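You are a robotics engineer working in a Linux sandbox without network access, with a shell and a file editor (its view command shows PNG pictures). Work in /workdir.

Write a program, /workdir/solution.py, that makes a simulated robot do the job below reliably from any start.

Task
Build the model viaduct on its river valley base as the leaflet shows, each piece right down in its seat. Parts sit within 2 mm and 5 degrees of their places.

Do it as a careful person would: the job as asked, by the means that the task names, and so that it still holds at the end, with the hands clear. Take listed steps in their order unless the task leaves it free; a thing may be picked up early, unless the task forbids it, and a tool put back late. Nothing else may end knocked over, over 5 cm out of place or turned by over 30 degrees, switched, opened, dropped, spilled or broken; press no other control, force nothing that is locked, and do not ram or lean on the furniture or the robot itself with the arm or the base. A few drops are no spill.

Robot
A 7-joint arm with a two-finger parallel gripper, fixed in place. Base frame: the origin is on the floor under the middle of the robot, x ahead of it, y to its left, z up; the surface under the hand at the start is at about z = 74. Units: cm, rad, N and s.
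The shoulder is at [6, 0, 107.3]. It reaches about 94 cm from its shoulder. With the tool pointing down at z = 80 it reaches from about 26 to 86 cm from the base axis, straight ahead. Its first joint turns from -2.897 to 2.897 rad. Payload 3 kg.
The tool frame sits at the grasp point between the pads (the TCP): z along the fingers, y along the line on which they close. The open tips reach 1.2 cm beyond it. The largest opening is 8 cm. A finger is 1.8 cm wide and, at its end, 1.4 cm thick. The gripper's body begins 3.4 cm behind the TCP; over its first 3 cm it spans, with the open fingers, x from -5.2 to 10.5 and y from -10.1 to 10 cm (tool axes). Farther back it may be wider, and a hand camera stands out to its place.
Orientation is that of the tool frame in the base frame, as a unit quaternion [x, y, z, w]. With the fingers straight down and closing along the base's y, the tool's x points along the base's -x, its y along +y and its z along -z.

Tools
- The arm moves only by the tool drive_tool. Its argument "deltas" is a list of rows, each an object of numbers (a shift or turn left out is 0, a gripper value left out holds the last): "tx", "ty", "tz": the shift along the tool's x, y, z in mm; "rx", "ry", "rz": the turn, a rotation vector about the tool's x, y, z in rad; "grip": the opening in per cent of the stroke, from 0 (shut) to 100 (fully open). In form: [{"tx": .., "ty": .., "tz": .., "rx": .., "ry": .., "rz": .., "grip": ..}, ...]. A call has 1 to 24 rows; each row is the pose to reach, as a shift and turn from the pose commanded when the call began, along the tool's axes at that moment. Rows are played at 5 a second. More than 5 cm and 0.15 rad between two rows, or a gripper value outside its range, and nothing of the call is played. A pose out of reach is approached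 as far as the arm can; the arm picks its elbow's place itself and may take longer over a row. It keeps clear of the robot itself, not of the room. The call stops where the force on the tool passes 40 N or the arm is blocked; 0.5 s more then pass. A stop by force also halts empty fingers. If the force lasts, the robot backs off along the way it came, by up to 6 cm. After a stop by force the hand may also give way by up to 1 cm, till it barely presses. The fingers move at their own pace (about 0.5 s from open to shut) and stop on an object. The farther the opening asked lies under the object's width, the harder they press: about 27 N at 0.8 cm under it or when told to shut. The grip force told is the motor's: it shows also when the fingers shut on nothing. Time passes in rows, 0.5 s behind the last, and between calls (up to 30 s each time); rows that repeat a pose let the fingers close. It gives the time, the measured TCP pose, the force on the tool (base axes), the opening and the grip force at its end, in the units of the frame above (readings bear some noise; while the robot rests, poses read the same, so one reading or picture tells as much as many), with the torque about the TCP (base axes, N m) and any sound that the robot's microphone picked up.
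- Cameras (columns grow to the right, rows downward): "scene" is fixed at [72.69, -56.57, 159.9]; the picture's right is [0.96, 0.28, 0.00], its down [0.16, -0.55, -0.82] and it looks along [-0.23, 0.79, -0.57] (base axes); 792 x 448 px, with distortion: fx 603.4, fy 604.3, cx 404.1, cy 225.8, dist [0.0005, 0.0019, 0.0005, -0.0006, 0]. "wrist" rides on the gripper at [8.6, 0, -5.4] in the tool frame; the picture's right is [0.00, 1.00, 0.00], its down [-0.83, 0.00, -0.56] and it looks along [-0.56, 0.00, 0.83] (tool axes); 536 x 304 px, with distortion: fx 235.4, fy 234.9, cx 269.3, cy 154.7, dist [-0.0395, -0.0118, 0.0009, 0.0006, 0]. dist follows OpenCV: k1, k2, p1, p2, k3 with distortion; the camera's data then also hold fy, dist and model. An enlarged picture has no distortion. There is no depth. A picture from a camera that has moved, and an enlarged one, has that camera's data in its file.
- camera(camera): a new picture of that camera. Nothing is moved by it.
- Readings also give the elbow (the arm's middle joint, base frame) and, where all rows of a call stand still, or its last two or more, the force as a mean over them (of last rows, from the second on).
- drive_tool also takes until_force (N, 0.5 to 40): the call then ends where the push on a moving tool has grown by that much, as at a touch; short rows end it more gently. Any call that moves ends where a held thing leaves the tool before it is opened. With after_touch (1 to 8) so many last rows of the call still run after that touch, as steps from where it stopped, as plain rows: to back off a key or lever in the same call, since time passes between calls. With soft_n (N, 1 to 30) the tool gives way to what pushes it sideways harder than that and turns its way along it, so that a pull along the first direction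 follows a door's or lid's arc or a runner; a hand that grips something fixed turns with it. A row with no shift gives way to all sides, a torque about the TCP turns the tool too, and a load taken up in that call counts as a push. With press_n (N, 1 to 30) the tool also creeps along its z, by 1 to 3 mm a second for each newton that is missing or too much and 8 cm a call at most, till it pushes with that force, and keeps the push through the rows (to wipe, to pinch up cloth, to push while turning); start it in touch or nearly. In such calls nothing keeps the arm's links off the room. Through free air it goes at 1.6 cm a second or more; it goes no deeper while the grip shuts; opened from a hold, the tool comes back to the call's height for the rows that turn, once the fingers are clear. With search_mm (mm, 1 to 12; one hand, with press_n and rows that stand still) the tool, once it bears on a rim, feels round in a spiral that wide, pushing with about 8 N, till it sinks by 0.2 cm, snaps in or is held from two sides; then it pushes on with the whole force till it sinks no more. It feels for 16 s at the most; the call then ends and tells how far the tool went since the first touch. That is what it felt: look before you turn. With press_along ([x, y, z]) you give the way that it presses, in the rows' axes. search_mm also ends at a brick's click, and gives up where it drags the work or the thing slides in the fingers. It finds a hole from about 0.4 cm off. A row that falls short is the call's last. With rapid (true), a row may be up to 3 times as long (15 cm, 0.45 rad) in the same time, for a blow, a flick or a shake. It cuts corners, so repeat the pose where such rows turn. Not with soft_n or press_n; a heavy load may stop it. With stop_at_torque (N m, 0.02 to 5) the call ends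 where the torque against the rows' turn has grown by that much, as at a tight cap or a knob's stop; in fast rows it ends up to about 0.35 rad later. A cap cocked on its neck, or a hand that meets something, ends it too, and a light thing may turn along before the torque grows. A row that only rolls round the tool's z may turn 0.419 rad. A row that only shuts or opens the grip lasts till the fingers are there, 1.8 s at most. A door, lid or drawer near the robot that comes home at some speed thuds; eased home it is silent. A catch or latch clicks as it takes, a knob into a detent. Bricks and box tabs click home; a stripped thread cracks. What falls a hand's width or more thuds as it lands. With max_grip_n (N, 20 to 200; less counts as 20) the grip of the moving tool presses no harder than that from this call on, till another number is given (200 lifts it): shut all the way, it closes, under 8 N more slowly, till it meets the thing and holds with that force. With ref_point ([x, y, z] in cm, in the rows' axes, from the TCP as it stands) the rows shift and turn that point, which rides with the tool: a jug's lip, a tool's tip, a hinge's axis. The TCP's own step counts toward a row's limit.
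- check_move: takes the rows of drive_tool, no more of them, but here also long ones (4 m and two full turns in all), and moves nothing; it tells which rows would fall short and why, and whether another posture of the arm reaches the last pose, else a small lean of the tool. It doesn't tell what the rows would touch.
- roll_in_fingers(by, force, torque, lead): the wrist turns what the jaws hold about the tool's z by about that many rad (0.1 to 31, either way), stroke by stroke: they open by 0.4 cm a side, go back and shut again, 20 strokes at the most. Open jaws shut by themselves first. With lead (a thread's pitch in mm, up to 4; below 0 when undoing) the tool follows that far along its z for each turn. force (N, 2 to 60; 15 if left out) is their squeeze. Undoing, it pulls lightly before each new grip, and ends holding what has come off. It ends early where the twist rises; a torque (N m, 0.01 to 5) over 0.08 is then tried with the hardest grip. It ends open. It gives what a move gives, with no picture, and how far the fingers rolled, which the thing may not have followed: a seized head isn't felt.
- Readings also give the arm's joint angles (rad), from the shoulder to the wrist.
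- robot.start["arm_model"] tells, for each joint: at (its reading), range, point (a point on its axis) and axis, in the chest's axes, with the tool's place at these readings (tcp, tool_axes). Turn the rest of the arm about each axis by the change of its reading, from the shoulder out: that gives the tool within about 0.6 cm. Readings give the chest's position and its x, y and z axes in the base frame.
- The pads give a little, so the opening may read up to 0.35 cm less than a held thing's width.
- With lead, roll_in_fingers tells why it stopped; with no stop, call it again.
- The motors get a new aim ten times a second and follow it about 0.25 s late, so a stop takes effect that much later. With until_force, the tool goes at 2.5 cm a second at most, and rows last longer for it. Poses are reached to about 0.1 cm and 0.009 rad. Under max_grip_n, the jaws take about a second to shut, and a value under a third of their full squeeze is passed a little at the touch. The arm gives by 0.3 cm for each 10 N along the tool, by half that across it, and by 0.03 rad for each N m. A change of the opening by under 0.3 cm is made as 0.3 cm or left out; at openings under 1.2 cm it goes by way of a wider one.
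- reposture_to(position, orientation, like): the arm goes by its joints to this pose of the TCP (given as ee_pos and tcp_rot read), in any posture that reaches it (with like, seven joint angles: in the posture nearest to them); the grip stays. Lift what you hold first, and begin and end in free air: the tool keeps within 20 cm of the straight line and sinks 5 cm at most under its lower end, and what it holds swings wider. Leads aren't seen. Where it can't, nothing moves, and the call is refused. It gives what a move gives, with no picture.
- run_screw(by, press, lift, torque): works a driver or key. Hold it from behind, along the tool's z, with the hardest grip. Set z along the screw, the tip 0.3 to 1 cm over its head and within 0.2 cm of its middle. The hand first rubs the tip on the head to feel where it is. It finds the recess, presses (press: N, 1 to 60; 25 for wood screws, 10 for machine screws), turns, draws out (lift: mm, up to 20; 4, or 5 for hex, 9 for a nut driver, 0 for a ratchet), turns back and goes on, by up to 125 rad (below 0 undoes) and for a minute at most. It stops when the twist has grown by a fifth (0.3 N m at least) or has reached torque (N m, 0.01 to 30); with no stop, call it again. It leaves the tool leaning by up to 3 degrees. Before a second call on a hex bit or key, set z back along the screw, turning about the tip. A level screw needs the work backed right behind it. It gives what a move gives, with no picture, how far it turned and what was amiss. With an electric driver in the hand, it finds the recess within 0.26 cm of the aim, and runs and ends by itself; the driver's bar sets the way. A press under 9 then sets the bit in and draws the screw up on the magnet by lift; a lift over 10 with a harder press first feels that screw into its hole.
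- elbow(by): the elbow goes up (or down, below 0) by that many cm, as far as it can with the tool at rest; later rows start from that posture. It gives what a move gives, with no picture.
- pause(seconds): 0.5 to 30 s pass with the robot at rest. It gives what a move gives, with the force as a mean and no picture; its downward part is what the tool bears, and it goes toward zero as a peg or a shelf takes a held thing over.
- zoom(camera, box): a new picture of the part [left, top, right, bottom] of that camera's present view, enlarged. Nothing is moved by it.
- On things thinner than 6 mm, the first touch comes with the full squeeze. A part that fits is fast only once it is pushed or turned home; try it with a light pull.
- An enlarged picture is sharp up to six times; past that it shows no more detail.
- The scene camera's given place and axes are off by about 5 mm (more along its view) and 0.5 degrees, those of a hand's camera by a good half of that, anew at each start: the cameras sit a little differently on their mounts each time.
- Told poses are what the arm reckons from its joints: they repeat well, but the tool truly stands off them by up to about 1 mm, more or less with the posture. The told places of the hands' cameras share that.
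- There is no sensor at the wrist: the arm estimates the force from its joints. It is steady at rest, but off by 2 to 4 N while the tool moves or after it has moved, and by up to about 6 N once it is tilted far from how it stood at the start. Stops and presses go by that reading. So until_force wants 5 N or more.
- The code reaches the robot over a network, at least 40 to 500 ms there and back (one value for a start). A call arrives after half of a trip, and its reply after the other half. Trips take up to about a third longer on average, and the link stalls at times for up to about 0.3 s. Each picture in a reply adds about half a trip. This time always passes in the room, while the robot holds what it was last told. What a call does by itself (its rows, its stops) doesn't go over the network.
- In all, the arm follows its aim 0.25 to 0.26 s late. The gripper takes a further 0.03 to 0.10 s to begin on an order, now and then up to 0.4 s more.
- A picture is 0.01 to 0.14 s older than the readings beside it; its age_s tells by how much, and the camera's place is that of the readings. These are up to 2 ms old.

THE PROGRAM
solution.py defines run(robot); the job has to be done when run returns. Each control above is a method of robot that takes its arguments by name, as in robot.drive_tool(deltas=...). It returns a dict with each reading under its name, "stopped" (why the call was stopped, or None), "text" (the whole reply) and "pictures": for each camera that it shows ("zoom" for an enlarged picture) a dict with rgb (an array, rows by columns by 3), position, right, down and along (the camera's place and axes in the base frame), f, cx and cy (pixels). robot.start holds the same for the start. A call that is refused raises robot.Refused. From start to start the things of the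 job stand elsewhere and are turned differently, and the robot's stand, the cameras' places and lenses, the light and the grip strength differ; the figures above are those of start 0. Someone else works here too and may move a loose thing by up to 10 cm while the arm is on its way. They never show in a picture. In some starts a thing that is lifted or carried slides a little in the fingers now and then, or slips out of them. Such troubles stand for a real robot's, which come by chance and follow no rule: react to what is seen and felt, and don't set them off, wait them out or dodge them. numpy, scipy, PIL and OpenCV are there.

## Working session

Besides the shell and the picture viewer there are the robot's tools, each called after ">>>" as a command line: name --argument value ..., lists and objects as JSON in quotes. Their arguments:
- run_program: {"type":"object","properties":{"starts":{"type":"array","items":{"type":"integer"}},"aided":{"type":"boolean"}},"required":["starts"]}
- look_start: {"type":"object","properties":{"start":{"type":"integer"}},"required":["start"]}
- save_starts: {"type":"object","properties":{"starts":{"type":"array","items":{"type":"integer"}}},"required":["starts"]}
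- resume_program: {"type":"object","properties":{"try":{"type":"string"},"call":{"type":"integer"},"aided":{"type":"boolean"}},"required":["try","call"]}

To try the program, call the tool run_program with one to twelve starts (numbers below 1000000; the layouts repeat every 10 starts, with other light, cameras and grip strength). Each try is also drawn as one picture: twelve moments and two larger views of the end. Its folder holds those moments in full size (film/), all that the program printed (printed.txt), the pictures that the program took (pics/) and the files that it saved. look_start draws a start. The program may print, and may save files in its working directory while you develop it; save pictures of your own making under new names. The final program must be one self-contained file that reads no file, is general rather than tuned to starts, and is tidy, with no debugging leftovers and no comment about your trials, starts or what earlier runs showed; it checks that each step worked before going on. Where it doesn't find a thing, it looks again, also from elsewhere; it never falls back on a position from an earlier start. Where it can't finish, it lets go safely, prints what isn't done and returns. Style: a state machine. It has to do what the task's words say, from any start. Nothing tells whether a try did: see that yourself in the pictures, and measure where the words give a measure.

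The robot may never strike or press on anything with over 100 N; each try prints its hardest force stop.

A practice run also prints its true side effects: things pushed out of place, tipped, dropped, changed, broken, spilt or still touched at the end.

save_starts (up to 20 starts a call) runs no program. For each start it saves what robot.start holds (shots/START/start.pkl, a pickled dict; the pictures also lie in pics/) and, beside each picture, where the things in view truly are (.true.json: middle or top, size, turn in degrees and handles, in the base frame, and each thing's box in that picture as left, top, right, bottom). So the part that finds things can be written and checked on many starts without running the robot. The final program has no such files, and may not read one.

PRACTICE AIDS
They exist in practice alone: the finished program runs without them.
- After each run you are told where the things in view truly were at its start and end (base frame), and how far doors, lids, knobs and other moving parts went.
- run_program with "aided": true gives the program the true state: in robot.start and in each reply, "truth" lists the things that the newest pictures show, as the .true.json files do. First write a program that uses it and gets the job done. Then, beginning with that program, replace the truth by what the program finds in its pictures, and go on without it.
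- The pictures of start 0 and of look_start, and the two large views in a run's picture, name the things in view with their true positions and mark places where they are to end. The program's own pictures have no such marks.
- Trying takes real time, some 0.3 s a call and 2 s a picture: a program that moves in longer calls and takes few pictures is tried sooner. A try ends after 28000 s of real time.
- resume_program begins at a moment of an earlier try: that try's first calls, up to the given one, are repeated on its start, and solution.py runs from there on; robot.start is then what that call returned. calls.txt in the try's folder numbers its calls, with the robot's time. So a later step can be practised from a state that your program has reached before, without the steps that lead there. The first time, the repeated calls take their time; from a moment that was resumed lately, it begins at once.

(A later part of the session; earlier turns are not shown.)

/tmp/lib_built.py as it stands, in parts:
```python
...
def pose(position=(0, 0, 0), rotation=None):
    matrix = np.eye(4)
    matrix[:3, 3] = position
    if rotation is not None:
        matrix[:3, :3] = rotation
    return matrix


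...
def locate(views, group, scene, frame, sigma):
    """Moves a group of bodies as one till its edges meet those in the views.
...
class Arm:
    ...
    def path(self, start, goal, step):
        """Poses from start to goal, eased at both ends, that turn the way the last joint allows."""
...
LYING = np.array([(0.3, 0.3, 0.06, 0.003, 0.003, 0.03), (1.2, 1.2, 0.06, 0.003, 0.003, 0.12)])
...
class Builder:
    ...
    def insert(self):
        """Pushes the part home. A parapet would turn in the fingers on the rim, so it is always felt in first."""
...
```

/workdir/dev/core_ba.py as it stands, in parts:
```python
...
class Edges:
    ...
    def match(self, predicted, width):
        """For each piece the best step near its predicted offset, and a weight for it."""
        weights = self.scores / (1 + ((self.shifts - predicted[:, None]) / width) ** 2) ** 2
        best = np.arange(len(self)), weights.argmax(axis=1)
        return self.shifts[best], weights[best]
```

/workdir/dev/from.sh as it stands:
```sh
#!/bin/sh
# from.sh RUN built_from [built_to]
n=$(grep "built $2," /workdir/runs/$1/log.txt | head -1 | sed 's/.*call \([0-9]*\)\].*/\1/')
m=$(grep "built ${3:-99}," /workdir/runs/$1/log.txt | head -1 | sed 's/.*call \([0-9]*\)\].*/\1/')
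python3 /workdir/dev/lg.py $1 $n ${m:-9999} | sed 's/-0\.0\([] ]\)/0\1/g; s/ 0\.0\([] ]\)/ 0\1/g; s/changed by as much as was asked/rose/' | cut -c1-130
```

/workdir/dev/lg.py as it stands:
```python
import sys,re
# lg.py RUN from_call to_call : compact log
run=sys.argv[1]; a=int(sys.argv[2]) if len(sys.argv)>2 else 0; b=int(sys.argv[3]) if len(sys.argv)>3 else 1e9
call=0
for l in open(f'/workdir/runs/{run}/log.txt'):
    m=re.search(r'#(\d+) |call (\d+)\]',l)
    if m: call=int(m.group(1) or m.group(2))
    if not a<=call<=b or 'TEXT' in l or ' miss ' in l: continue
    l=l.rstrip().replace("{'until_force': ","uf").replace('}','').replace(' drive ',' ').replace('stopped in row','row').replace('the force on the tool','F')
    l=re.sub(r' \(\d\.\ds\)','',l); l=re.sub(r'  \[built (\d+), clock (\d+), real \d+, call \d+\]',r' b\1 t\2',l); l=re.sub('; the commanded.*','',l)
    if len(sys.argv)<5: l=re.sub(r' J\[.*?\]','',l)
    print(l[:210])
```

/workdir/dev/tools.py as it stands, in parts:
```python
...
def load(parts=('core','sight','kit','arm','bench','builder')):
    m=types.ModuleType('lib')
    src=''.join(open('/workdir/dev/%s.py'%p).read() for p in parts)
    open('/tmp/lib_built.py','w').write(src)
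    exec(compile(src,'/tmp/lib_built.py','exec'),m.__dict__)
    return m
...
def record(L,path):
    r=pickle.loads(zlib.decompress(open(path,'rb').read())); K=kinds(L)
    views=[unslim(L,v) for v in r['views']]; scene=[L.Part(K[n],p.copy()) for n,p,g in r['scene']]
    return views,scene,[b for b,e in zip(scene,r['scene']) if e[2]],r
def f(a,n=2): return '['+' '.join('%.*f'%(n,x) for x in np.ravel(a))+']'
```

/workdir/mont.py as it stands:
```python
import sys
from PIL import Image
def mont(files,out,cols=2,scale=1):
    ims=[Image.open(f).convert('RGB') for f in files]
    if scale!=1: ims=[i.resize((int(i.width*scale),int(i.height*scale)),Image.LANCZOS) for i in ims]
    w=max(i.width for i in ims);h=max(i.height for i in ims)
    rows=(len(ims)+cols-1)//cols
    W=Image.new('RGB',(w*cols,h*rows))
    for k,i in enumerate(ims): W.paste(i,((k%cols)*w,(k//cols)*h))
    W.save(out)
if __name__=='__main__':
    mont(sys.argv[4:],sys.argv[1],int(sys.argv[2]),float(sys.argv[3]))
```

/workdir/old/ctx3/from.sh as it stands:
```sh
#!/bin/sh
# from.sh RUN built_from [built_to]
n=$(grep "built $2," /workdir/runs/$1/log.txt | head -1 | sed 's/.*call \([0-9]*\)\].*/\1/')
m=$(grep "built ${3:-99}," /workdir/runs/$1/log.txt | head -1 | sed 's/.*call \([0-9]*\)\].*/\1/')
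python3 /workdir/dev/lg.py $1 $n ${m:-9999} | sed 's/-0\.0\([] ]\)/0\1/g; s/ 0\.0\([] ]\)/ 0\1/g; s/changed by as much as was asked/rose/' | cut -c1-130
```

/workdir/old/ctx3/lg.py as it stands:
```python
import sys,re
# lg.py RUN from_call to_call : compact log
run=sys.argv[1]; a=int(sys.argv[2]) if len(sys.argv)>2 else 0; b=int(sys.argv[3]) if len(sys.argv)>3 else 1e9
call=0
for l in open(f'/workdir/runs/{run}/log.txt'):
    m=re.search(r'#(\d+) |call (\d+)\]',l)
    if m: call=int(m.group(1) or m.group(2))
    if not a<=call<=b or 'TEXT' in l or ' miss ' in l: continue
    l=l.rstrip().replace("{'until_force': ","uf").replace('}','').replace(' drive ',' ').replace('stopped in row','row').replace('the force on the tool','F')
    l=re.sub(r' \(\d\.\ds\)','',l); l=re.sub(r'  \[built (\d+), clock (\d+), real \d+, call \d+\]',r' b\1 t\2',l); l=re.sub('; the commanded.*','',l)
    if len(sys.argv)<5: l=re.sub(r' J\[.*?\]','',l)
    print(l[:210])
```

View /tmp/w.png

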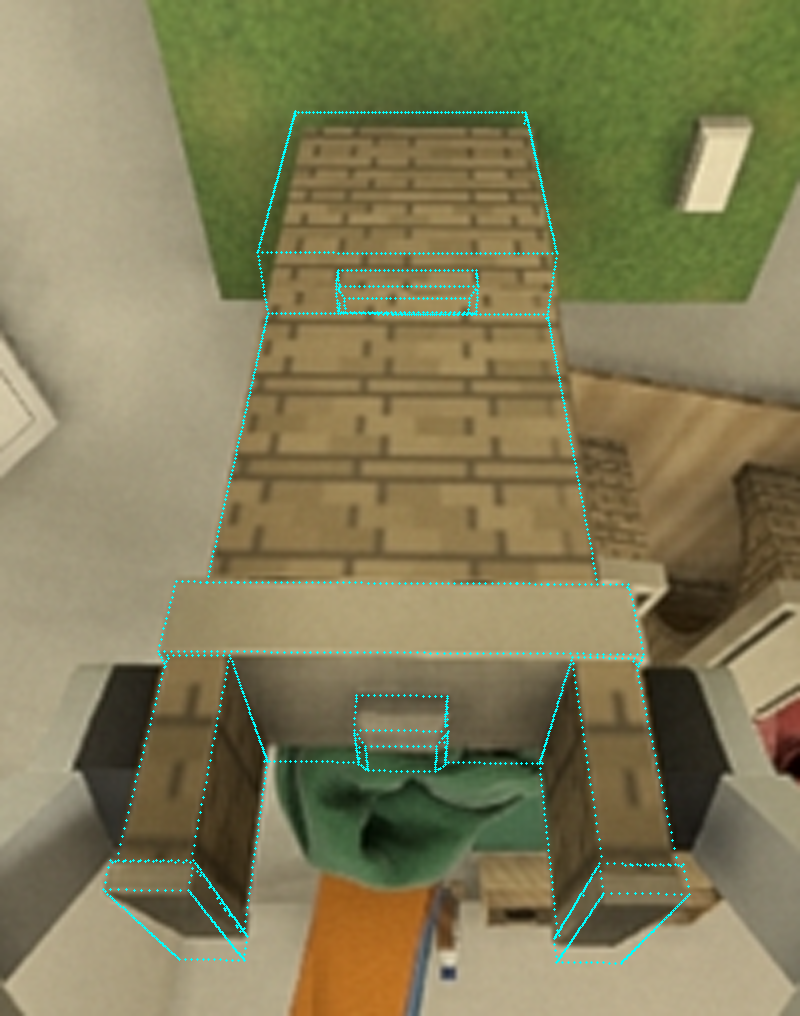

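```bash
cd /workdir; grep -m12 -n "search\|calibrate" runs/021_start44/log.txt | cut -c1-200; cat runs/021_start44/printed.txt | head -20; ls runs/021_start44; cat > /tmp/a.py <<'E'
import sys,glob; sys.path.insert(0,'/workdir/dev')
import tools, numpy as np, cv2
from tools import f
L=tools.load()
for run in sorted(glob.glob('runs/0[12]*')):
    c=sorted(glob.glob(run+'/dbg/*_cal.pkl'))
    if len(c)<2: continue
    try: views,scene,group,r=tools.record(L,c[1])
    except Exception as e: print(run,e); continue
    out=[]
    for p in scene:
        if p.kind in (L.ABUTMENT,L.HUT):
            p0=p.pose.copy(); qs=[]
            for e in (np.eye(4),L.HALF_TURN):
                p.pose=p0@e
                L.locate(views,[p],scene,p.pose.copy(),L.LYING[0])
                qs.append(L.locate(views,[p],scene,p.pose.copy(),L.LYING[0]/2))
            p.pose=p0; out.append(p.kind.name[:3]+f(qs))
    print(run,*out)
E
python3 /tmp/a.py
```

```text
2:   search base spots=9304 views=1 (2.4s): [45.69 60.20 74.00]-50.2
21:   calibrate [0.145 -0.216 -0.450] [-0.0002 -0.0018 -0.0055] rise 0.000 (0.2s)
23:   search masonry tray spots=2516 views=6 (4.2s): [62.88 26.20 73.98]143.9 [9.67 81.56 73.98]117.1 [58.64 20.36 73.97]143.9
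24:   search pier footing spots=2967 views=6 (1.3s): [52.24 21.77 74.58]143.8 [57.25 18.14 74.58]143.9
25:   search pier spots=3744 views=6 (1.3s): [59.90 28.92 74.59]144.1 [66.40 24.25 74.58]144.5
26:   search abutment spots=2457 views=6 (2.0s): [65.65 37.12 74.59]-35.8 [73.16 31.71 74.57]144.0
27:   search hut spots=4895 views=6 (1.3s): [62.47 14.38 74.58]144.0
28:   search arch tray spots=1999 views=6 (4.4s): [10.12 80.68 73.99]117.2 [4.22 77.66 73.99]117.3 [25.28 50.01 73.99]41.0
29:   search arch spots=2622 views=6 (2.7s): [10.08 80.66 74.59]117.3 [0.83 75.92 74.58]117.2 [19.31 85.42 74.58]117.2
30:   search track tray spots=1520 views=6 (5.5s): [31.06 46.49 73.96]131.1 [38.19 38.31 73.97]131.2 [22.98 55.77 73.97]131.0
31:   search track spots=1197 views=6 (2.2s): [28.06 43.94 74.57]131.1
32:   search parapet spots=6 views=6 (0.1s): 
Trouble: the abutment does not go down into its seat.
The viaduct is built.
built 17 calls 523 clock 1022 real 1710 5:the abutment is not to be seen over its seat; 5:the abutment does not go down into its seat; 5:the abutment does not go down into its seat; 5:the abutment does not go down into its seat; 5:the abutment does not go down into its seat; 5:the abutment does not go down into its seat; 5:the abutment does not go down into its seat; 5:the abutment slipped out
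calls.txt
dbg
film
film.png
log.txt
pics
printed.txt
snap
solution.py
runs/011_start3 abu[0.75 0.64] abu[0.74 0.58] hut[0.67 0.63]
runs/011_start6 abu[0.81 0.70] abu[0.80 0.68] hut[0.66 0.63]
runs/012_start1 abu[0.82 0.73] abu[0.81 0.66] hut[0.75 0.81]
runs/012_start2 abu[0.83 0.77] abu[0.77 0.62] hut[0.64 0.64]
runs/013_start2 abu[0.83 0.76] abu[0.78 0.65] hut[0.72 0.72]
runs/013_start4 abu[0.80 0.75] abu[0.81 0.65] hut[0.78 0.73]
runs/015_start7 abu[0.82 0.74] abu[0.81 0.67] hut[0.70 0.69]
runs/017_start20 abu[0.83 0.77] abu[0.82 0.64] hut[0.69 0.71]
runs/017_start21 abu[0.83 0.73] abu[0.87 0.63] hut[0.71 0.72]
runs/017_start22 abu[0.81 0.73] abu[0.77 0.66] hut[0.80 0.79]
runs/017_start23 abu[0.80 0.67] abu[0.80 0.58] hut[0.67 0.62]
runs/017_start28 abu[0.87 0.73] abu[0.80 0.70] hut[0.80 0.77]
runs/017_start29 abu[0.84 0.74] abu[0.81 0.57] hut[0.69 0.70]
runs/018_start27 abu[0.84 0.76] abu[0.80 0.71] hut[0.71 0.72]
runs/018_start5 abu[0.82 0.71] abu[0.82 0.64] hut[0.62 0.62]
runs/019_start30 abu[0.84 0.75] abu[0.83 0.58] hut[0.75 0.68]
runs/019_start31 abu[0.87 0.75] abu[0.82 0.60] hut[0.80 0.70]
runs/019_start32 abu[0.81 0.75] abu[0.81 0.66] hut[0.75 0.79]
runs/019_start33 abu[0.84 0.75] abu[0.80 0.59] hut[0.66 0.70]
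runs/019_start34 abu[0.86 0.79] abu[0.92 0.78] hut[0.83 0.80]
runs/019_start36 abu[0.83 0.74] abu[0.80 0.67] hut[0.82 0.82]
runs/021_start44 abu[0.82 0.74] abu[0.81 0.90] hut[0.56 0.74]
runs/021_start46 abu[0.86 0.77] abu[0.80 0.63] hut[0.80 0.77]
```

```bash
cd /workdir; cat > /tmp/a.py <<'E'
import sys,glob,re; sys.path.insert(0,'/workdir/dev')
import tools, numpy as np, cv2
from tools import f
L=tools.load()
for run in sorted(glob.glob('runs/0[12]*')):
    state=None; out=[]; first=True
    try: lines=open(run+'/log.txt').readlines()
    except: continue
    for l in lines:
        m=re.match(r'([A-Z_]+)  \[',l)
        if m: state=m.group(1); first=True
        m=re.match(r'   L(\d+) abutment',l)
        if m and state in('APPROACH','VERIFY') and first:
            first=False
            try: views,scene,group,r=tools.record(L,run+'/dbg/%s.pkl'%m.group(1))
            except Exception as e: continue
            p=group[0]; p0=p.pose.copy(); qs=[]
            for e in (np.eye(4),L.HALF_TURN):
                p.pose=p0@e
                L.locate(views,[p],scene,p.pose.copy(),L.LYING[0])
                qs.append(L.locate(views,[p],scene,p.pose.copy(),L.LYING[0]/2))
            out.append(state[0]+f(qs))
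    print(run,*out)
E
python3 /tmp/a.py
```

```text
runs/010_start6
runs/011_start3 A[0.79 0.67] V[0.81 0.65] A[0.86 0.69] V[0.89 0.69]
runs/011_start6 A[0.82 0.68] V[0.80 0.61]
runs/012_start1 A[0.82 0.69] V[0.86 0.63] A[0.79 0.72] V[0.83 0.57]
runs/012_start2 A[0.77 0.70] V[0.79 0.61] A[0.80 0.68] V[0.81 0.65]
runs/013_start2 A[0.81 0.66] V[0.78 0.61] A[0.81 0.66] V[0.83 0.69]
runs/013_start4 A[0.77 0.68] V[0.80 0.64] A[0.81 0.62] V[0.79 0.64] A[0.78 0.74] V[0.80 0.69]
runs/014_start4
runs/015_start5
runs/015_start7
runs/017_start20
runs/017_start21
runs/017_start22
runs/017_start23
runs/017_start28
runs/017_start29
runs/018_start27 A[0.78 0.66] V[0.74 0.65] A[0.76 0.61] V[0.78 0.62]
runs/018_start5 A[0.77 0.75] V[0.79 0.61] A[0.81 0.66] V[0.84 0.67]
runs/019_start30 A[0.78 0.68] V[0.85 0.67] A[0.83 0.69] V[0.74 0.59] A[0.75 0.64] V[0.85 0.71]
runs/019_start31 A[0.83 0.73] V[0.85 0.65] A[0.78 0.67] V[0.83 0.59]
runs/019_start32 A[0.82 0.72] V[0.80 0.66] A[0.85 0.70] V[0.82 0.72]
runs/019_start33 A[0.82 0.65] V[0.80 0.65] A[0.84 0.77] V[0.89 0.74]
runs/019_start34 A[0.86 0.74] V[0.85 0.68] A[0.88 0.70] V[0.83 0.66] A[0.79 0.74] V[0.80 0.71]
runs/019_start36 A[0.80 0.67] V[0.80 0.64] A[0.85 0.68] V[0.85 0.68]
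runs/020_start34
runs/021_start44 A[0.82 0.71] V[0.82 0.67] A[0.65 0.77] V[0.63 0.77] A[0.81 0.75] A[0.82 0.64] V[0.83 0.63]
runs/021_start46 A[0.82 0.74] V[0.79 0.63] A[0.83 0.68] V[0.80 0.66]
```

```bash
cd /workdir; sh dev/from.sh 021_start44 5 6 | grep -v "   L[0-9]* \(base\|abutment q=0.4\)" | tail -75
```

```text
   #234 n=2  -> [66.11 34.93 98.00] yaw69.5 lean0.1 F[-1.5 -1.3 2.1] gap8.00/0
   #235 n=20  -> [37.69 37.91 99.02] yaw-31.4 lean0.1 F[-2.7 -1.6 1.5] gap8.00/0
   #237 n=17  -> [22.92 33.72 98.95] yaw-116.7 lean0.4 F[-1.0 -0.3 1.9] gap8.00/0
   #239 n=19  -> [18.34 49.88 98.87] yaw148.4 lean0.1 F[-0.9 -1.7 1.7] gap8.00/0
   #241 n=24  -> [24.16 52.14 98.98] yaw-83.5 lean0.4 F[-0.8 -0.1 1.2] gap8.00/0
   #242 n=24  -> [30.80 54.55 98.99] yaw61.0 lean0.2 F[-0.1 -0.6 -0.2] gap8.00/0
   #243 n=4  -> [31.32 54.83 99.01] yaw73.1 lean0.3 F[-2.7 0.6 1.9] gap8.00/0
   L251 arch q=0.67 d=[-0.04 -0.02 -0.00] r=[0.0 0 0.1]
   L252 arch q=0.67 d=[-0.00 -0.00 -0.00] r=[0.0 0 0]
   L253 parapet q=0.81 d=[-0.01 -0.02 0.01] r=[0 0 -0.1]
   L254 parapet q=0.87 d=[0.01 -0.02 0.02] r=[0 0 0.0]
   L255 parapet q=0.88 d=[0.03 -0.02 0.00] r=[0.0 0 -0.1]
   L256 parapet q=0.87 d=[0.03 -0.02 0.02] r=[0 0 0.2]
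   L257 parapet q=0.91 d=[-0.02 -0.01 0.02] r=[0.0 0 0]
   L258 parapet q=0.90 d=[-0.01 0.01 0.01] r=[0.0 0 -0.3]
   L259 abutment q=0.90 d=[-0.01 0.04 0.01] r=[0 0 -0.1]
   search track spots=2912 views=4 (17.7s): [28.07 43.93 74.51]131.4
SELECT b5 t506
APPROACH b5 t506 abutment step 5 at [68.17 29.09 74.58] lean 12 open [5.2 5.2]
   #245 n=24  -> [64.21 31.97 98.96] yaw-50.4 lean11.0 F[-1.3 -2.3 0.6] gap5.19/0
   #246 n=7  -> [68.16 29.08 92.36] yaw-65.7 lean12.1 F[-2.3 -0.6 2.0] gap5.19/0
   L260 abutment q=0.80 d=[0.04 -0.01 -0.01] r=[0.0 0 -0.1]
GRASP b5 t535
   #248 n=13 uf8 -> [68.15 29.05 86.49] yaw-65.7 lean12.1 F[-2.1 -1.4 1.9] gap5.19/0
   #249 n=2  -> [68.14 29.06 86.50] yaw-65.6 lean12.0 F[-1.4 -0.7 2.0] gap3.39/42
   L261 abutment q=0.71 d=[-0.01 0.01 -0.06] r=[0.1 0.2 0]
CARRY b5 t540
   #251 n=3  -> [68.14 29.11 87.93] yaw-65.6 lean12.0 F[-1.3 -0.5 -0.9] gap3.39/42
   #252 n=24  -> [68.12 29.04 94.34] yaw-65.9 lean11.8 F[-4.0 -2.0 3.8] gap0.00/32 STOP row 4: the held thing left the tool
!! SETBACK the abutment slipped out
SEEK b5 t544
   #253 n=1  -> [68.11 29.03 95.00] yaw-65.8 lean11.8 F[-1.6 0.2 2.0] gap0.00/33
   #254 n=2  -> [68.10 29.03 94.99] yaw-65.8 lean11.8 F[-1.5 0.2 2.2] gap8.00/0
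   #255 n=9  -> [66.51 19.89 96.09] yaw-100.0 lean0.3 F[-2.4 -0.5 1.5] gap8.00/0
   #257 n=20  -> [59.33 32.22 95.96] yaw160.2 lean0.3 F[0.2 -1.1 1.6] gap8.00/0
   #259 n=24  -> [64.99 34.90 96.00] yaw-72.0 lean0.3 F[-1.2 -0.1 1.7] gap8.00/0
   #260 n=24  -> [70.64 37.53 96.06] yaw53.2 lean0.4 F[-1.8 -0.4 1.8] gap8.00/0
   L262 hut q=0.47 d=[0.01 -0.03 0.01] r=[0.0 0 0.4]
   L263 hut q=0.48 d=[0.00 0.00 0.00] r=[0.0 0 0.1]
   L264 hut q=0.48 d=[0.08 -0.04 -0.00] r=[0.0 0 1.2]
   L265 hut q=0.53 d=[-0.03 0.01 0.00] r=[0.0 0 0.0]
   L266 track q=0.64 d=[-0.00 -0.06 0.01] r=[0.0 0 -0.2]
   L267 track q=0.64 d=[-0.00 -0.00 0.00] r=[0.0 0 0]
   L268 abutment q=0.00 d=[-0.00 0.00 0.00] r=[0.0 0 0]
   L269 abutment q=0.00 d=[-0.00 0.00 0.00] r=[0.0 0 0]
   search abutment spots=2536 views=3 (12.8s): [68.09 28.79 74.59]-155.2
SELECT b5 t566
APPROACH b5 t566 abutment step 5 at [68.07 28.78 74.57] lean 12 open [5.2 5.2]
   #262 n=24  -> [68.06 28.80 95.96] yaw-65.4 lean12.1 F[-2.9 -3.6 1.5] gap5.19/0
   #263 n=2  -> [68.05 28.78 92.31] yaw-65.3 lean12.0 F[-0.7 -1.9 1.2] gap5.19/0
   L270 abutment q=0.82 d=[0.00 -0.00 -0.00] r=[0 0 0]
GRASP b5 t588
   #265 n=13 uf8 -> [68.06 28.80 86.43] yaw-65.3 lean12.0 F[-1.1 -1.4 2.1] gap5.19/0
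   #266 n=2  -> [68.07 28.79 86.43] yaw-65.3 lean12.0 F[-1.4 -1.7 2.2] gap3.39/42
   L271 abutment q=0.58 d=[0.02 -0.00 -0.04] r=[-0.2 0.2 0.3]
   L272 abutment q=0.58 d=[0.00 0.00 0.01] r=[-0.1 0 0]
   L273 abutment q=0.50 d=[0.03 -0.00 -0.04] r=[-0.2 0.3 0.2]
   L274 abutment q=0.60 d=[-0.01 -0.00 0.01] r=[0.0 0 0]
CARRY b5 t593
   #268 n=3  -> [68.02 28.83 87.92] yaw-65.3 lean12.0 F[-2.5 -0.2 -0.2] gap3.39/42
   #269 n=24  -> [37.89 70.38 106.48] yaw-133.0 lean12.2 F[-1.3 -0.8 2.9] gap3.39/42
   #270 n=9  -> [35.01 74.35 91.29] yaw-139.6 lean12.2 F[-0.8 -0.2 -0.1] gap3.39/42
ALIGN b5 t604
   L276 abutment q=0.75 d=[0.04 0.00 0.24] r=[0.3 0.1 -0.2]
   #273 n=2 uf7 -> [35.02 74.48 91.06] yaw-139.6 lean12.2 F[-1.1 -0.7 -1.8] gap3.39/42
   L278 abutment q=0.76 d=[0.02 0.00 -0.01] r=[0.0 0 -0.2]
INSERT b5 t606
   #276 n=15 uf14.0 -> [35.05 74.48 89.67] yaw-139.5 lean12.2 F[-2.1 -0.7 2.1] gap3.39/42 STOP row 15: F rose
RELEASE b5 t611
   #277 n=2  -> [35.06 74.47 89.67] yaw-139.5 lean12.1 F[-1.7 0.1 1.7] gap5.19/0
   #278 n=6  -> [34.96 74.49 95.38] yaw-140.0 lean12.2 F[-1.6 -1.7 1.3] gap5.19/0
VERIFY b5 t614
   L280 abutment q=0.83 d=[-0.03 0.00 -0.02] r=[-0.1 0 0.5]
SELECT b6 t614
APPROACH b6 t614 arch step 6 at [0.82 75.91 74.59] lean 0 open [7.6 7.6]
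```

```bash
cd /workdir; sh dev/from.sh 021_start44 5 6 | grep -v "   L[0-9]* \(abutment q=0.4\)" | sed -n '/START_AFRESH/,/search track spots=2912/p' | head -70
```

```text
START_AFRESH b5 t344
CARRY b5 t344
   #197 n=3  -> [34.89 74.74 93.83] yaw-49.2 lean10.1 F[-1.9 -0.7 0.7] gap5.74/42
   #198 n=24  -> [65.60 32.49 107.69] yaw-147.8 lean10.3 F[-1.8 0.3 -0.5] gap5.74/43
   #199 n=11  -> [68.25 29.12 88.44] yaw-155.7 lean10.3 F[-1.8 -0.1 -0.8] gap5.74/42
SET_DOWN b5 t354
   L230 abutment q=0.52 d=[0.00 0.00 0.01] r=[0.1 0.2 -0.4]
   L231 abutment q=0.53 d=[0.00 0.00 -0.00] r=[0.0 0.1 -0.1]
   L232 abutment q=0.51 d=[0.00 0.00 0.01] r=[0.1 0.2 -0.3]
   L233 abutment q=0.52 d=[0.00 0.00 -0.00] r=[0.0 0.1 -0.1]
   L235 abutment q=0.71 d=[-0.00 0.00 0.00] r=[-0.1 0 -0.1]
   #201 n=1 uf8 -> [68.17 29.12 88.55] yaw-155.7 lean15.3 F[-2.1 -0.3 1.9] gap5.74/42
   #202 n=3 uf8 -> [68.28 29.13 87.84] yaw-155.7 lean15.3 F[-1.4 -0.6 0.5] gap5.74/42
   #203 n=10 uf6 -> [68.30 29.12 87.66] yaw-155.7 lean15.2 F[-3.0 -0.2 0.9] gap5.74/42 STOP row 6: F rose
RELEASE b5 t360
   #204 n=2  -> [68.30 29.13 87.66] yaw-155.7 lean15.3 F[-2.8 -0.5 2.9] gap7.66/0
   #205 n=6  -> [68.29 29.03 92.40] yaw-155.7 lean15.3 F[-1.5 -0.9 0.8] gap7.66/0
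VERIFY b5 t363
   L236 abutment q=0.62 d=[-0.19 0.05 -0.00] r=[0.0 -0.1 0.2]
   L237 abutment q=0.63 d=[0.00 0.00 -0.00] r=[0.0 0 0]
SELECT b5 t363
FIND_BASE b5 t363
   search base spots=9304 views=1: [45.68 60.20 74.00]-50.1
SURVEY b5 t363
   #209 n=4  -> [68.24 29.04 100.98] yaw-155.7 lean15.3 F[-0.7 1.4 1.8] gap7.66/0
   #210 n=2  -> [68.25 29.04 100.99] yaw-155.7 lean15.3 F[-0.7 1.3 2.1] gap8.00/0
   #211 n=15  -> [58.96 15.80 101.02] yaw-100.1 lean0.1 F[-1.5 -1.7 0.8] gap8.00/0
   #213 n=19  -> [39.11 29.04 100.86] yaw179.5 lean12.2 F[-1.2 -0.1 2.1] gap8.00/0
   #215 n=10  -> [39.03 53.34 100.95] yaw144.8 lean0.2 F[-1.8 -1.1 0.6] gap8.00/0
   #217 n=18  -> [34.07 50.53 101.00] yaw-140.0 lean15.0 F[1.1 0.2 1.9] gap8.00/0
   #219 n=21  -> [41.48 46.89 100.97] yaw-65.1 lean12.0 F[1.2 0.4 2.3] gap8.00/0
   #221 n=12  -> [16.30 66.18 100.91] yaw-120.0 lean0.5 F[-2.2 -1.3 2.7] gap8.00/0
   L238 base q=0.79 d=[0.16 -1.03 -0.02] r=[0 0 0.1]
   calibrate [0.150 -0.209 -0.471] [-0.0001 -0.0015 -0.0051] rise 0.000
   L240 base q=0.80 d=[-0.00 0.00 0.00] r=[0.0 0 0]
   search masonry tray spots=2516 views=6: [62.85 26.22 73.97]143.9 [9.66 81.60 73.98]117.1 [1.56 84.20 73.98]27.3
   search abutment spots=2457 views=6:
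   search hut spots=4895 views=6: [62.46 14.37 74.57]-37.3
   search abutment spots=2457 views=6:
   search hut spots=4895 views=6: [62.46 14.37 74.57]-37.3
   search abutment spots=2457 views=6:
   search hut spots=4895 views=6:
   search abutment spots=2457 views=6:
   search hut spots=4895 views=6:
   search abutment spots=2457 views=6:
   search hut spots=4895 views=6:
   search abutment spots=2457 views=6:
   search hut spots=4895 views=6:
   search arch tray spots=1999 views=6: [10.10 80.72 73.99]117.3 [4.33 77.68 73.99]117.3 [25.24 50.04 73.99]41.0
   search arch spots=2622 views=6: [10.05 80.70 74.59]117.3 [0.80 75.95 74.59]117.2 [19.31 85.46 74.59]117.2
   search track tray spots=1519 views=6: [31.05 46.52 73.97]131.1 [34.89 42.11 73.98]131.2 [25.97 52.34 73.98]130.8
   search track spots=1197 views=6: [28.05 43.94 74.57]131.1
   search parapet spots=6 views=6:
   search track spots=1197 views=6: [28.05 43.94 74.57]-48.9
   search parapet spots=6 views=6: [32.00 47.32 75.18]-48.7 [22.78 57.90 75.17]-48.8 [34.71 49.71 75.20]-48.7 [25.50 60.26 75.17]-
   calibrate [0.140 -0.225 -0.487] [-0.0005 -0.0013 -0.0051] rise 0.000
SELECT b5 t395
SEEK b5 t395
   #223 n=1  -> [16.32 66.17 100.93] yaw-119.9 lean0.4 F[-2.1 -1.3 2.9] gap8.00/0
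   #224 n=2  -> [16.32 66.17 100.93] yaw-119.9 lean0.4 F[-2.1 -1.3 2.9] gap8.00/0
   #225 n=24  -> [61.18 16.99 96.10] yaw-100.2 lean0.3 F[-1.9 -1.4 2.5] gap8.00/0
   #227 n=20  -> [54.04 29.42 96.00] yaw159.4 lean0.3 F[-1.8 -0.4 2.9] gap8.00/0
   #229 n=24  -> [59.81 32.03 96.03] yaw-72.5 lean0.3 F[-2.3 0.1 1.0] gap8.00/0
   #230 n=24  -> [65.95 34.82 95.98] yaw65.9 lean0.2 F[-2.1 -1.7 2.8] gap8.00/0
   #231 n=2  -> [66.13 34.88 96.02] yaw69.5 lean0.1 F[-2.5 -1.6 3.7] gap8.00/0
   L242 hut q=0.66 d=[0.00 0.02 0.00] r=[0.0 0 0.0]
   L243 hut q=0.67 d=[0.00 0.00 0.00] r=[0.0 0 0.0]
   L244 track q=0.42 d=[-0.01 0.07 0.00] r=[0.0 0 -0.1]
   L245 track q=0.41 d=[-0.02 -0.02 0.00] r=[0.0 0 0]
   L246 track q=0.34 d=[-0.00 0.59 0.00] r=[0.0 0 -2.2]
```

View /workdir/runs/021_start46/film.png

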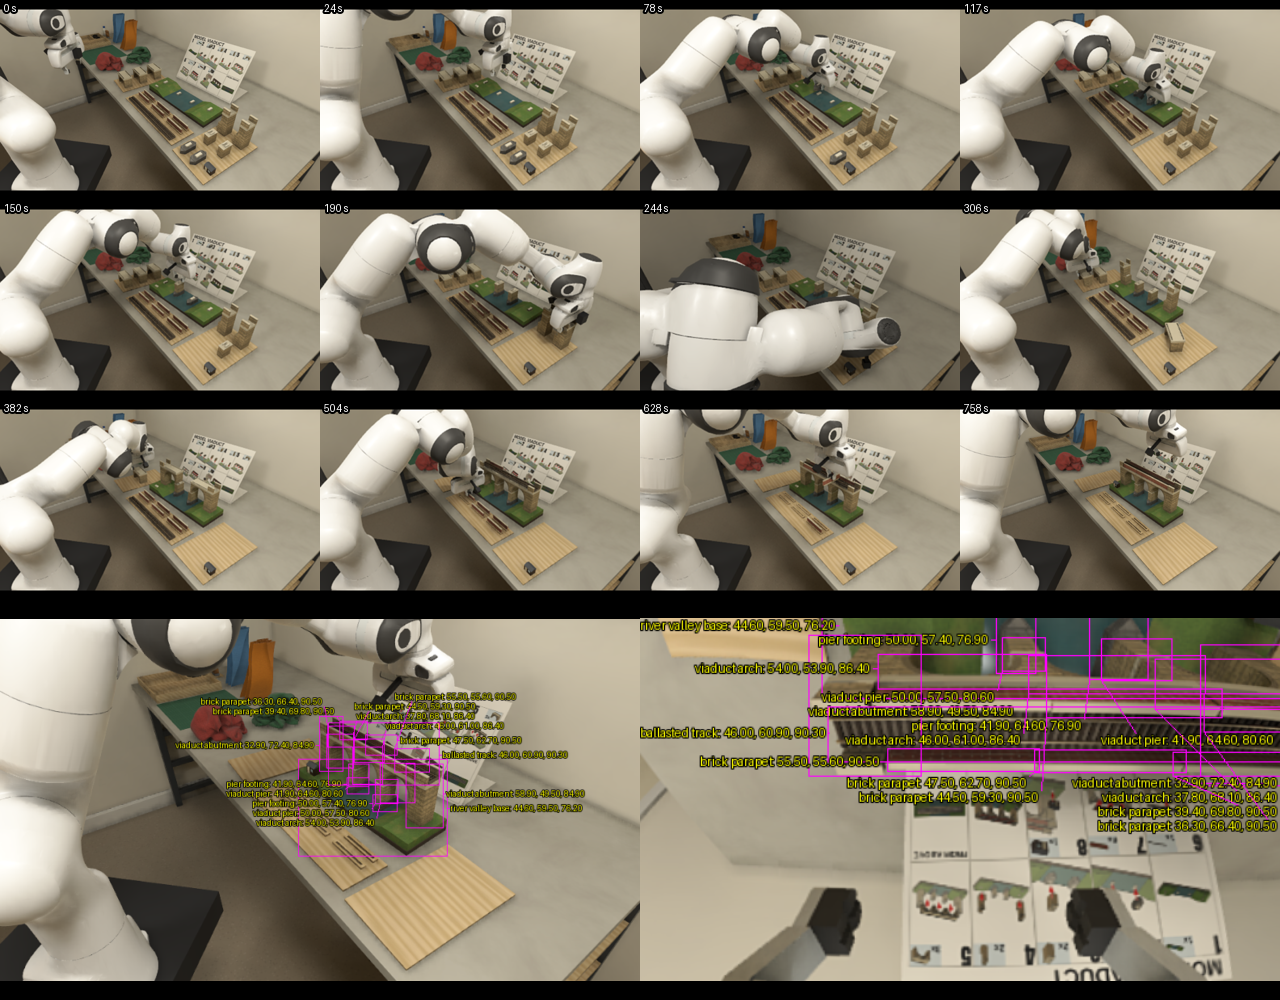

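```bash
cd /workdir; sh dev/from.sh 021_start46 10 12 | cut -c1-110 | head -90; ls runs/021_start44/film runs/021_start44/pics | head -30
```

```text
SELECT b10 t458
APPROACH b10 t458 parapet step 10 at [22.66 56.82 75.16] lean 0 open [2.4 2.4]
   #226 n=24  -> [22.59 56.85 84.12] yaw-44.9 lean0.3 F[-0.5 0.6 1.0] gap2.38/0
   #227 n=2  -> [22.63 56.74 80.32] yaw-44.9 lean0.3 F[-0.5 0.8 1.0] gap2.38/0
   L118 parapet q=0.76 d=[0.11 -0.00 0.01] r=[0.0 0 0]
GRASP b10 t467
   #229 n=6 uf8 -> [22.71 56.75 77.82] yaw-44.9 lean0.3 F[-0.3 0.9 0.4] gap2.38/0
   #230 n=2  -> [22.72 56.74 77.84] yaw-44.9 lean0.3 F[-0.3 0.9 0.4] gap0.54/29
   L119 parapet q=0.61 d=[0.04 0.01 -0.00] r=[0.0 0 0]
   L120 parapet q=0.61 d=[0.00 0.00 -0.00] r=[0.0 0 0]
CARRY b10 t472
   #232 n=3  -> [22.79 56.70 79.34] yaw-44.9 lean0.3 F[-0.1 0.2 -1.1] gap0.54/30
   #233 n=17  -> [39.31 70.02 96.43] yaw-41.5 lean0.3 F[-0.7 0.8 1.0] gap0.54/30
ALIGN b10 t478
   L121 base q=0.70 d=[0.04 -0.05 0.01] r=[0 0 0.3]
   L122 base q=0.70 d=[-0.00 -0.00 -0.00] r=[0.0 0 0]
   L123 parapet q=0.66 d=[0.01 -0.00 -0.02] r=[-0.1 0 0]
   L124 parapet q=0.79 d=[0.00 -0.00 -0.00] r=[0 0 0]
   #236 n=9 uf7 -> [39.45 69.85 93.56] yaw-41.5 lean0.3 F[1.7 0.3 -0.4] gap0.54/29
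   L125 base q=0.67 d=[0.02 0.02 0.02] r=[0.2 -0.1 0]
   L126 base q=0.68 d=[0.00 0.00 0.00] r=[0.0 0 0]
   L127 parapet q=0.53 d=[0.00 -0.00 -0.01] r=[0.0 0 0.0]
   L128 parapet q=0.53 d=[0.00 -0.00 -0.00] r=[0.0 0 0.0]
   L129 parapet q=0.53 d=[0.00 -0.00 -0.01] r=[0.0 0 0.0]
   L130 parapet q=0.53 d=[0.00 -0.00 -0.00] r=[0.0 0 0.0]
   L131 parapet q=0.53 d=[0.00 -0.00 -0.00] r=[0.0 0.1 0]
   L132 parapet q=0.53 d=[0.00 -0.00 -0.00] r=[0.0 0 0]
   L133 parapet q=0.48 d=[0.04 -0.01 -0.09] r=[0 -0.2 0.1]
   L134 parapet q=0.56 d=[0.00 -0.00 0.00] r=[0.0 0 0]
INSERT b10 t482
   #239 n=5 uf10 -> [39.30 69.90 92.60] yaw-41.5 lean0.3 F[0.2 1.8 0.7] gap0.54/29
   #240 n=7 uf14.0 -> [39.35 69.94 92.26] yaw-41.5 lean0.3 F[-0.1 -1.2 10.5] gap0.54/30
RELEASE b10 t488
   #241 n=2  -> [39.34 69.92 92.27] yaw-41.5 lean0.3 F[0.2 0.6 -0.1] gap2.45/0
   #242 n=6  -> [36.69 66.81 94.52] yaw-41.5 lean0.1 F[1.1 1.1 -1.4] gap2.45/0
VERIFY b10 t492
   L135 base q=0.72 d=[-0.05 -0.06 -0.03] r=[-0.1 0 -0.1]
   L136 parapet q=0.41 d=[-0.01 0.02 0.05] r=[-0.1 0.1 -0.2]
   L137 parapet q=0.53 d=[0.00 -0.00 0.00] r=[0 0 0]
   L138 parapet q=0.47 d=[0.12 -0.06 0.18] r=[-0.6 -1.6 -1.1]
   L139 parapet q=0.55 d=[-0.00 0.00 -0.00] r=[0 0 0]
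SELECT b11 t492
APPROACH b11 t492 parapet step 11 at [25.28 59.30 75.16] lean 0 open [2.4 2.4]
   #245 n=9  -> [25.26 59.30 87.87] yaw-44.7 lean0.3 F[0.0 0.3 0.4] gap2.45/0
   L140 parapet q=0.80 d=[-0.01 -0.02 0.00] r=[0 0 0]
GRASP b11 t497
   #247 n=22 uf8 -> [25.18 59.33 77.74] yaw-45.2 lean0.3 F[0.2 0.4 0.7] gap2.45/0
   #248 n=2  -> [25.19 59.32 77.75] yaw-45.2 lean0.3 F[0.2 0.3 0.9] gap0.54/29
   L141 parapet q=0.66 d=[0.05 0.02 0.00] r=[0.1 0 -0.2]
   L142 parapet q=0.67 d=[0.00 0.00 -0.00] r=[0.0 0 0]
CARRY b11 t504
   #250 n=3  -> [25.22 59.20 79.22] yaw-45.3 lean0.3 F[-0.2 1.5 -1.1] gap0.54/29
   #251 n=24  -> [39.68 57.51 97.97] yaw-129.3 lean0.3 F[-0.6 1.6 0.4] gap0.54/29
   #252 n=17  -> [55.64 55.50 96.40] yaw138.5 lean0.5 F[-0.5 1.3 0.4] gap0.54/29
ALIGN b11 t516
   L143 base q=0.72 d=[0.03 -0.05 0.02] r=[0.1 0 -0.1]
   L144 parapet q=0.61 d=[-0.00 -0.01 -0.01] r=[-0.1 0 0.3]
   L145 parapet q=0.50 d=[-0.00 -0.00 -0.01] r=[0 0 0.0]
   L146 parapet q=0.61 d=[-0.00 -0.01 -0.02] r=[-0.1 0 0.3]
   L147 parapet q=0.49 d=[-0.00 -0.00 -0.01] r=[0 0 0.0]
   L148 parapet q=0.37 d=[-0.01 -0.01 -0.02] r=[-0.1 1.4 0.2]
   L149 parapet q=0.54 d=[-0.00 -0.00 -0.00] r=[0 0 0.0]
   L150 parapet q=0.30 d=[0.04 -0.01 -0.11] r=[-0.1 -0.4 0.2]
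   L151 parapet q=0.50 d=[-0.00 -0.00 -0.00] r=[0 0 0.0]
   #255 n=3 uf8 -> [55.46 55.72 96.47] yaw138.6 lean0.1 F[-0.5 0.8 -0.5] gap0.54/29
   L152 base q=0.73 d=[0.04 0.00 -0.00] r=[0.0 0 0]
   L153 parapet q=0.62 d=[0.00 -0.01 -0.01] r=[0 0 0.2]
   L154 parapet q=0.62 d=[0.00 -0.00 -0.00] r=[0 0 0]
   #258 n=10 uf7 -> [55.51 55.73 93.49] yaw138.6 lean0.1 F[-0.1 0.9 0.9] gap0.54/29
   L155 base q=0.58 d=[0.02 0.02 -0.02] r=[-0.2 0 0]
   L156 base q=0.59 d=[-0.00 0.00 -0.00] r=[0 0 0]
   L157 base q=0.59 d=[0.02 0.02 -0.02] r=[-0.2 0 0]
   L158 base q=0.59 d=[-0.00 0.00 -0.00] r=[0 0 0]
   L159 parapet q=0.59 d=[0.00 -0.01 0.02] r=[0 -0.1 0.2]
   L160 parapet q=0.59 d=[-0.00 -0.00 -0.00] r=[0 0 0]
   L161 parapet q=0.59 d=[0.00 -0.01 0.02] r=[0 -0.1 0.2]
   L162 parapet q=0.59 d=[-0.00 -0.00 -0.00] r=[0 0 0]
   L163 parapet q=0.56 d=[0.00 -0.01 -0.01] r=[0 -0.6 0.3]
   L164 parapet q=0.57 d=[0.00 -0.00 -0.00] r=[0 0 0]
   L165 parapet q=0.58 d=[0.07 -0.02 -0.17] r=[-0.1 -1.1 0.3]
   L166 parapet q=0.58 d=[0.00 -0.00 0.00] r=[0 0 0]
INSERT b11 t524
   #261 n=6 uf10 -> [55.66 55.59 92.56] yaw138.6 lean0.1 F[0.7 0.6 1.1] gap0.54/29
   #262 n=7 uf14.0 -> [55.68 55.64 92.21] yaw138.6 lean0.0 F[-1.6 0 10.7] gap0.54/29
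RELEASE b11 t532
   #263 n=2  -> [55.67 55.64 92.23] yaw138.6 lean0.3 F[-0.8 0.9 0.9] gap2.45/0
   #264 n=6  -> [53.02 52.51 94.48] yaw138.6 lean0.1 F[1.0 1.3 -0.9] gap2.45/0
VERIFY b11 t535
   L167 base q=0.61 d=[0.03 -0.05 -0.09] r=[-0.1 -0.2 0]
   L168 base q=0.60 d=[0.00 0.00 -0.01] r=[0 0 0]
runs/021_start44/film:
00_0s.png
01_30s.png
02_99s.png
03_130s.png
04_187s.png
05_235s.png
06_335s.png
07_427s.png
08_601s.png
09_742s.png
10_966s.png
11_1022s.png

runs/021_start44/pics:
000_scene.json
000_scene.png
000_wrist.json
000_wrist.png
001_zoom.json
001_zoom.png
006_zoom.json
006_zoom.png
008_zoom.json
008_zoom.png
011_zoom.json
011_zoom.png
013_zoom.json
013_zoom.png
016_zoom.json
```

```bash
cd /workdir; for r in 021_start44 021_start46; do sh dev/from.sh $r 16 | grep -v "   L" | cut -c1-90 | head -40; done | grep -n "LOOK_AT\|VERIFY\|RELEASE\|#" | tail -42 | head -30; ls runs/021_start44/pics/*.png | tail -10 | tr '\n' ' '; ls runs/021_start46/pics/*.png | tail -10| tr '\n' ' '
```

```text
2:LOOK_AT_DOOR b16 t957
3:   #489 n=23  -> [62.38 14.11 81.83] yaw-127.0 lean11.6 F[-1.1 -0.9 3.4] gap2.44/0
6:   #492 n=4  -> [62.40 14.27 81.03] yaw-125.9 lean20.0 F[-1.5 -2.9 3.0] gap5.63/0
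8:   #494 n=10 uf8 -> [62.40 14.35 77.05] yaw-126.2 lean20.1 F[-2.8 -2.5 2.9] gap5.63/0
9:   #495 n=2  -> [62.40 14.33 77.07] yaw-126.2 lean20.1 F[-3.0 -3.6 3.9] gap3.74/42
11:   #497 n=3  -> [62.38 14.29 78.52] yaw-126.2 lean20.1 F[-1.8 -0.8 3.5] gap3.74/42
12:   #498 n=24  -> [30.02 69.67 89.63] yaw-140.2 lean19.8 F[-1.3 -1.2 3.5] gap3.74/42
13:   #499 n=1  -> [30.01 69.62 87.74] yaw-140.2 lean19.8 F[-2.7 0.2 2.5] gap3.74/42
15:   #502 n=19 uf7 -> [29.91 69.60 81.39] yaw-140.2 lean19.7 F[-2.6 0.5 2.5] gap3.74/42
17:   #505 n=14 uf14.0 -> [29.96 69.62 80.09] yaw-140.2 lean20.0 F[-1.1 -0.8 2.6] gap3.74/42 
18:RELEASE b16 t992
19:   #506 n=2  -> [29.96 69.63 80.09] yaw-140.1 lean19.7 F[-1.7 -1.7 2.7] gap5.63/0
20:   #507 n=9  -> [30.04 69.68 88.71] yaw-140.1 lean19.7 F[-2.5 -0.8 3.2] gap5.63/0
21:VERIFY b16 t996
24:   #510 n=8  -> [39.44 68.73 96.19] yaw-140.4 lean11.3 F[-1.3 -1.7 3.2] gap5.63/0
25:   #513 n=6  -> [46.31 60.43 96.25] yaw-140.4 lean11.3 F[-4.3 -1.9 4.8] gap5.63/0
26:   #516 n=6  -> [53.26 52.16 96.35] yaw-140.4 lean11.3 F[-1.7 -1.4 4.4] gap5.63/0
27:   #519 n=3  -> [51.32 50.69 96.40] yaw-139.9 lean11.3 F[-1.2 -2.3 1.9] gap5.63/0
28:   #522 n=4  -> [51.33 50.57 103.95] yaw-140.0 lean11.5 F[-1.7 -3.2 1.7] gap5.63/0
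29:   #523 n=2  -> [51.34 50.58 103.95] yaw-140.0 lean11.5 F[-1.7 -3.0 1.7] gap8.00/0
31:LOOK_AT_DOOR b16 t693
32:   #356 n=24  -> [58.61 15.51 85.80] yaw-137.6 lean11.4 F[-0.2 -0.3 2.5] gap2.45/0
33:   #357 n=2  -> [58.53 15.53 81.87] yaw-138.1 lean11.4 F[0.5 0.4 0.1] gap2.45/0
36:   #360 n=4  -> [58.55 15.52 81.16] yaw-137.1 lean19.9 F[0.6 0.5 0.4] gap5.62/0
38:   #362 n=10 uf8 -> [58.53 15.58 76.93] yaw-137.1 lean19.9 F[0.5 0.8 0.9] gap5.62/0
39:   #363 n=2  -> [58.49 15.59 76.97] yaw-137.2 lean20.1 F[0.6 0.1 2.4] gap3.74/29
41:   #365 n=3  -> [58.47 15.61 78.44] yaw-137.2 lean20.1 F[0.2 0.6 0.5] gap3.74/28
42:   #366 n=24  -> [28.06 67.26 87.76] yaw-131.3 lean19.7 F[-0.3 0 -0.1] gap3.74/29
44:   #369 n=20 uf7 -> [28.18 67.34 81.29] yaw-131.4 lean19.7 F[-0.4 0.8 0.3] gap3.74/28
46:   #372 n=14 uf14.0 -> [28.12 67.29 79.97] yaw-131.4 lean20.0 F[1.0 -1.1 2.6] gap3.74/29 S
runs/021_start44/pics/557_zoom.png runs/021_start44/pics/558_zoom.png runs/021_start44/pics/560_zoom.png runs/021_start44/pics/561_zoom.png runs/021_start44/pics/563_zoom.png runs/021_start44/pics/564_zoom.png runs/021_start44/pics/566_zoom.png runs/021_start44/pics/567_zoom.png runs/021_start44/pics/570_zoom.png runs/021_start44/pics/571_zoom.png runs/021_start46/pics/419_zoom.png runs/021_start46/pics/420_zoom.png runs/021_start46/pics/422_zoom.png runs/021_start46/pics/423_zoom.png runs/021_start46/pics/426_zoom.png runs/021_start46/pics/427_zoom.png runs/021_start46/pics/429_zoom.png runs/021_start46/pics/430_zoom.png runs/021_start46/pics/432_zoom.png runs/021_start46/pics/433_zoom.png 
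```

```bash
cd /workdir; a=$(ls runs/021_start44/pics/*.png | tail -19 | sed -n '1,4p;9,11p' ); b=$(ls runs/021_start46/pics/*.png | tail -19 | sed -n '1,4p;9,11p'); echo $a $b; python3 mont.py /tmp/m.png 4 0.55 $a $b
```

```text
runs/021_start44/pics/536_zoom.png runs/021_start44/pics/538_zoom.png runs/021_start44/pics/539_zoom.png runs/021_start44/pics/542_zoom.png runs/021_start44/pics/553_zoom.png runs/021_start44/pics/557_zoom.png runs/021_start44/pics/558_zoom.png runs/021_start46/pics/398_zoom.png runs/021_start46/pics/402_zoom.png runs/021_start46/pics/403_zoom.png runs/021_start46/pics/405_zoom.png runs/021_start46/pics/415_zoom.png runs/021_start46/pics/419_zoom.png runs/021_start46/pics/420_zoom.png
```

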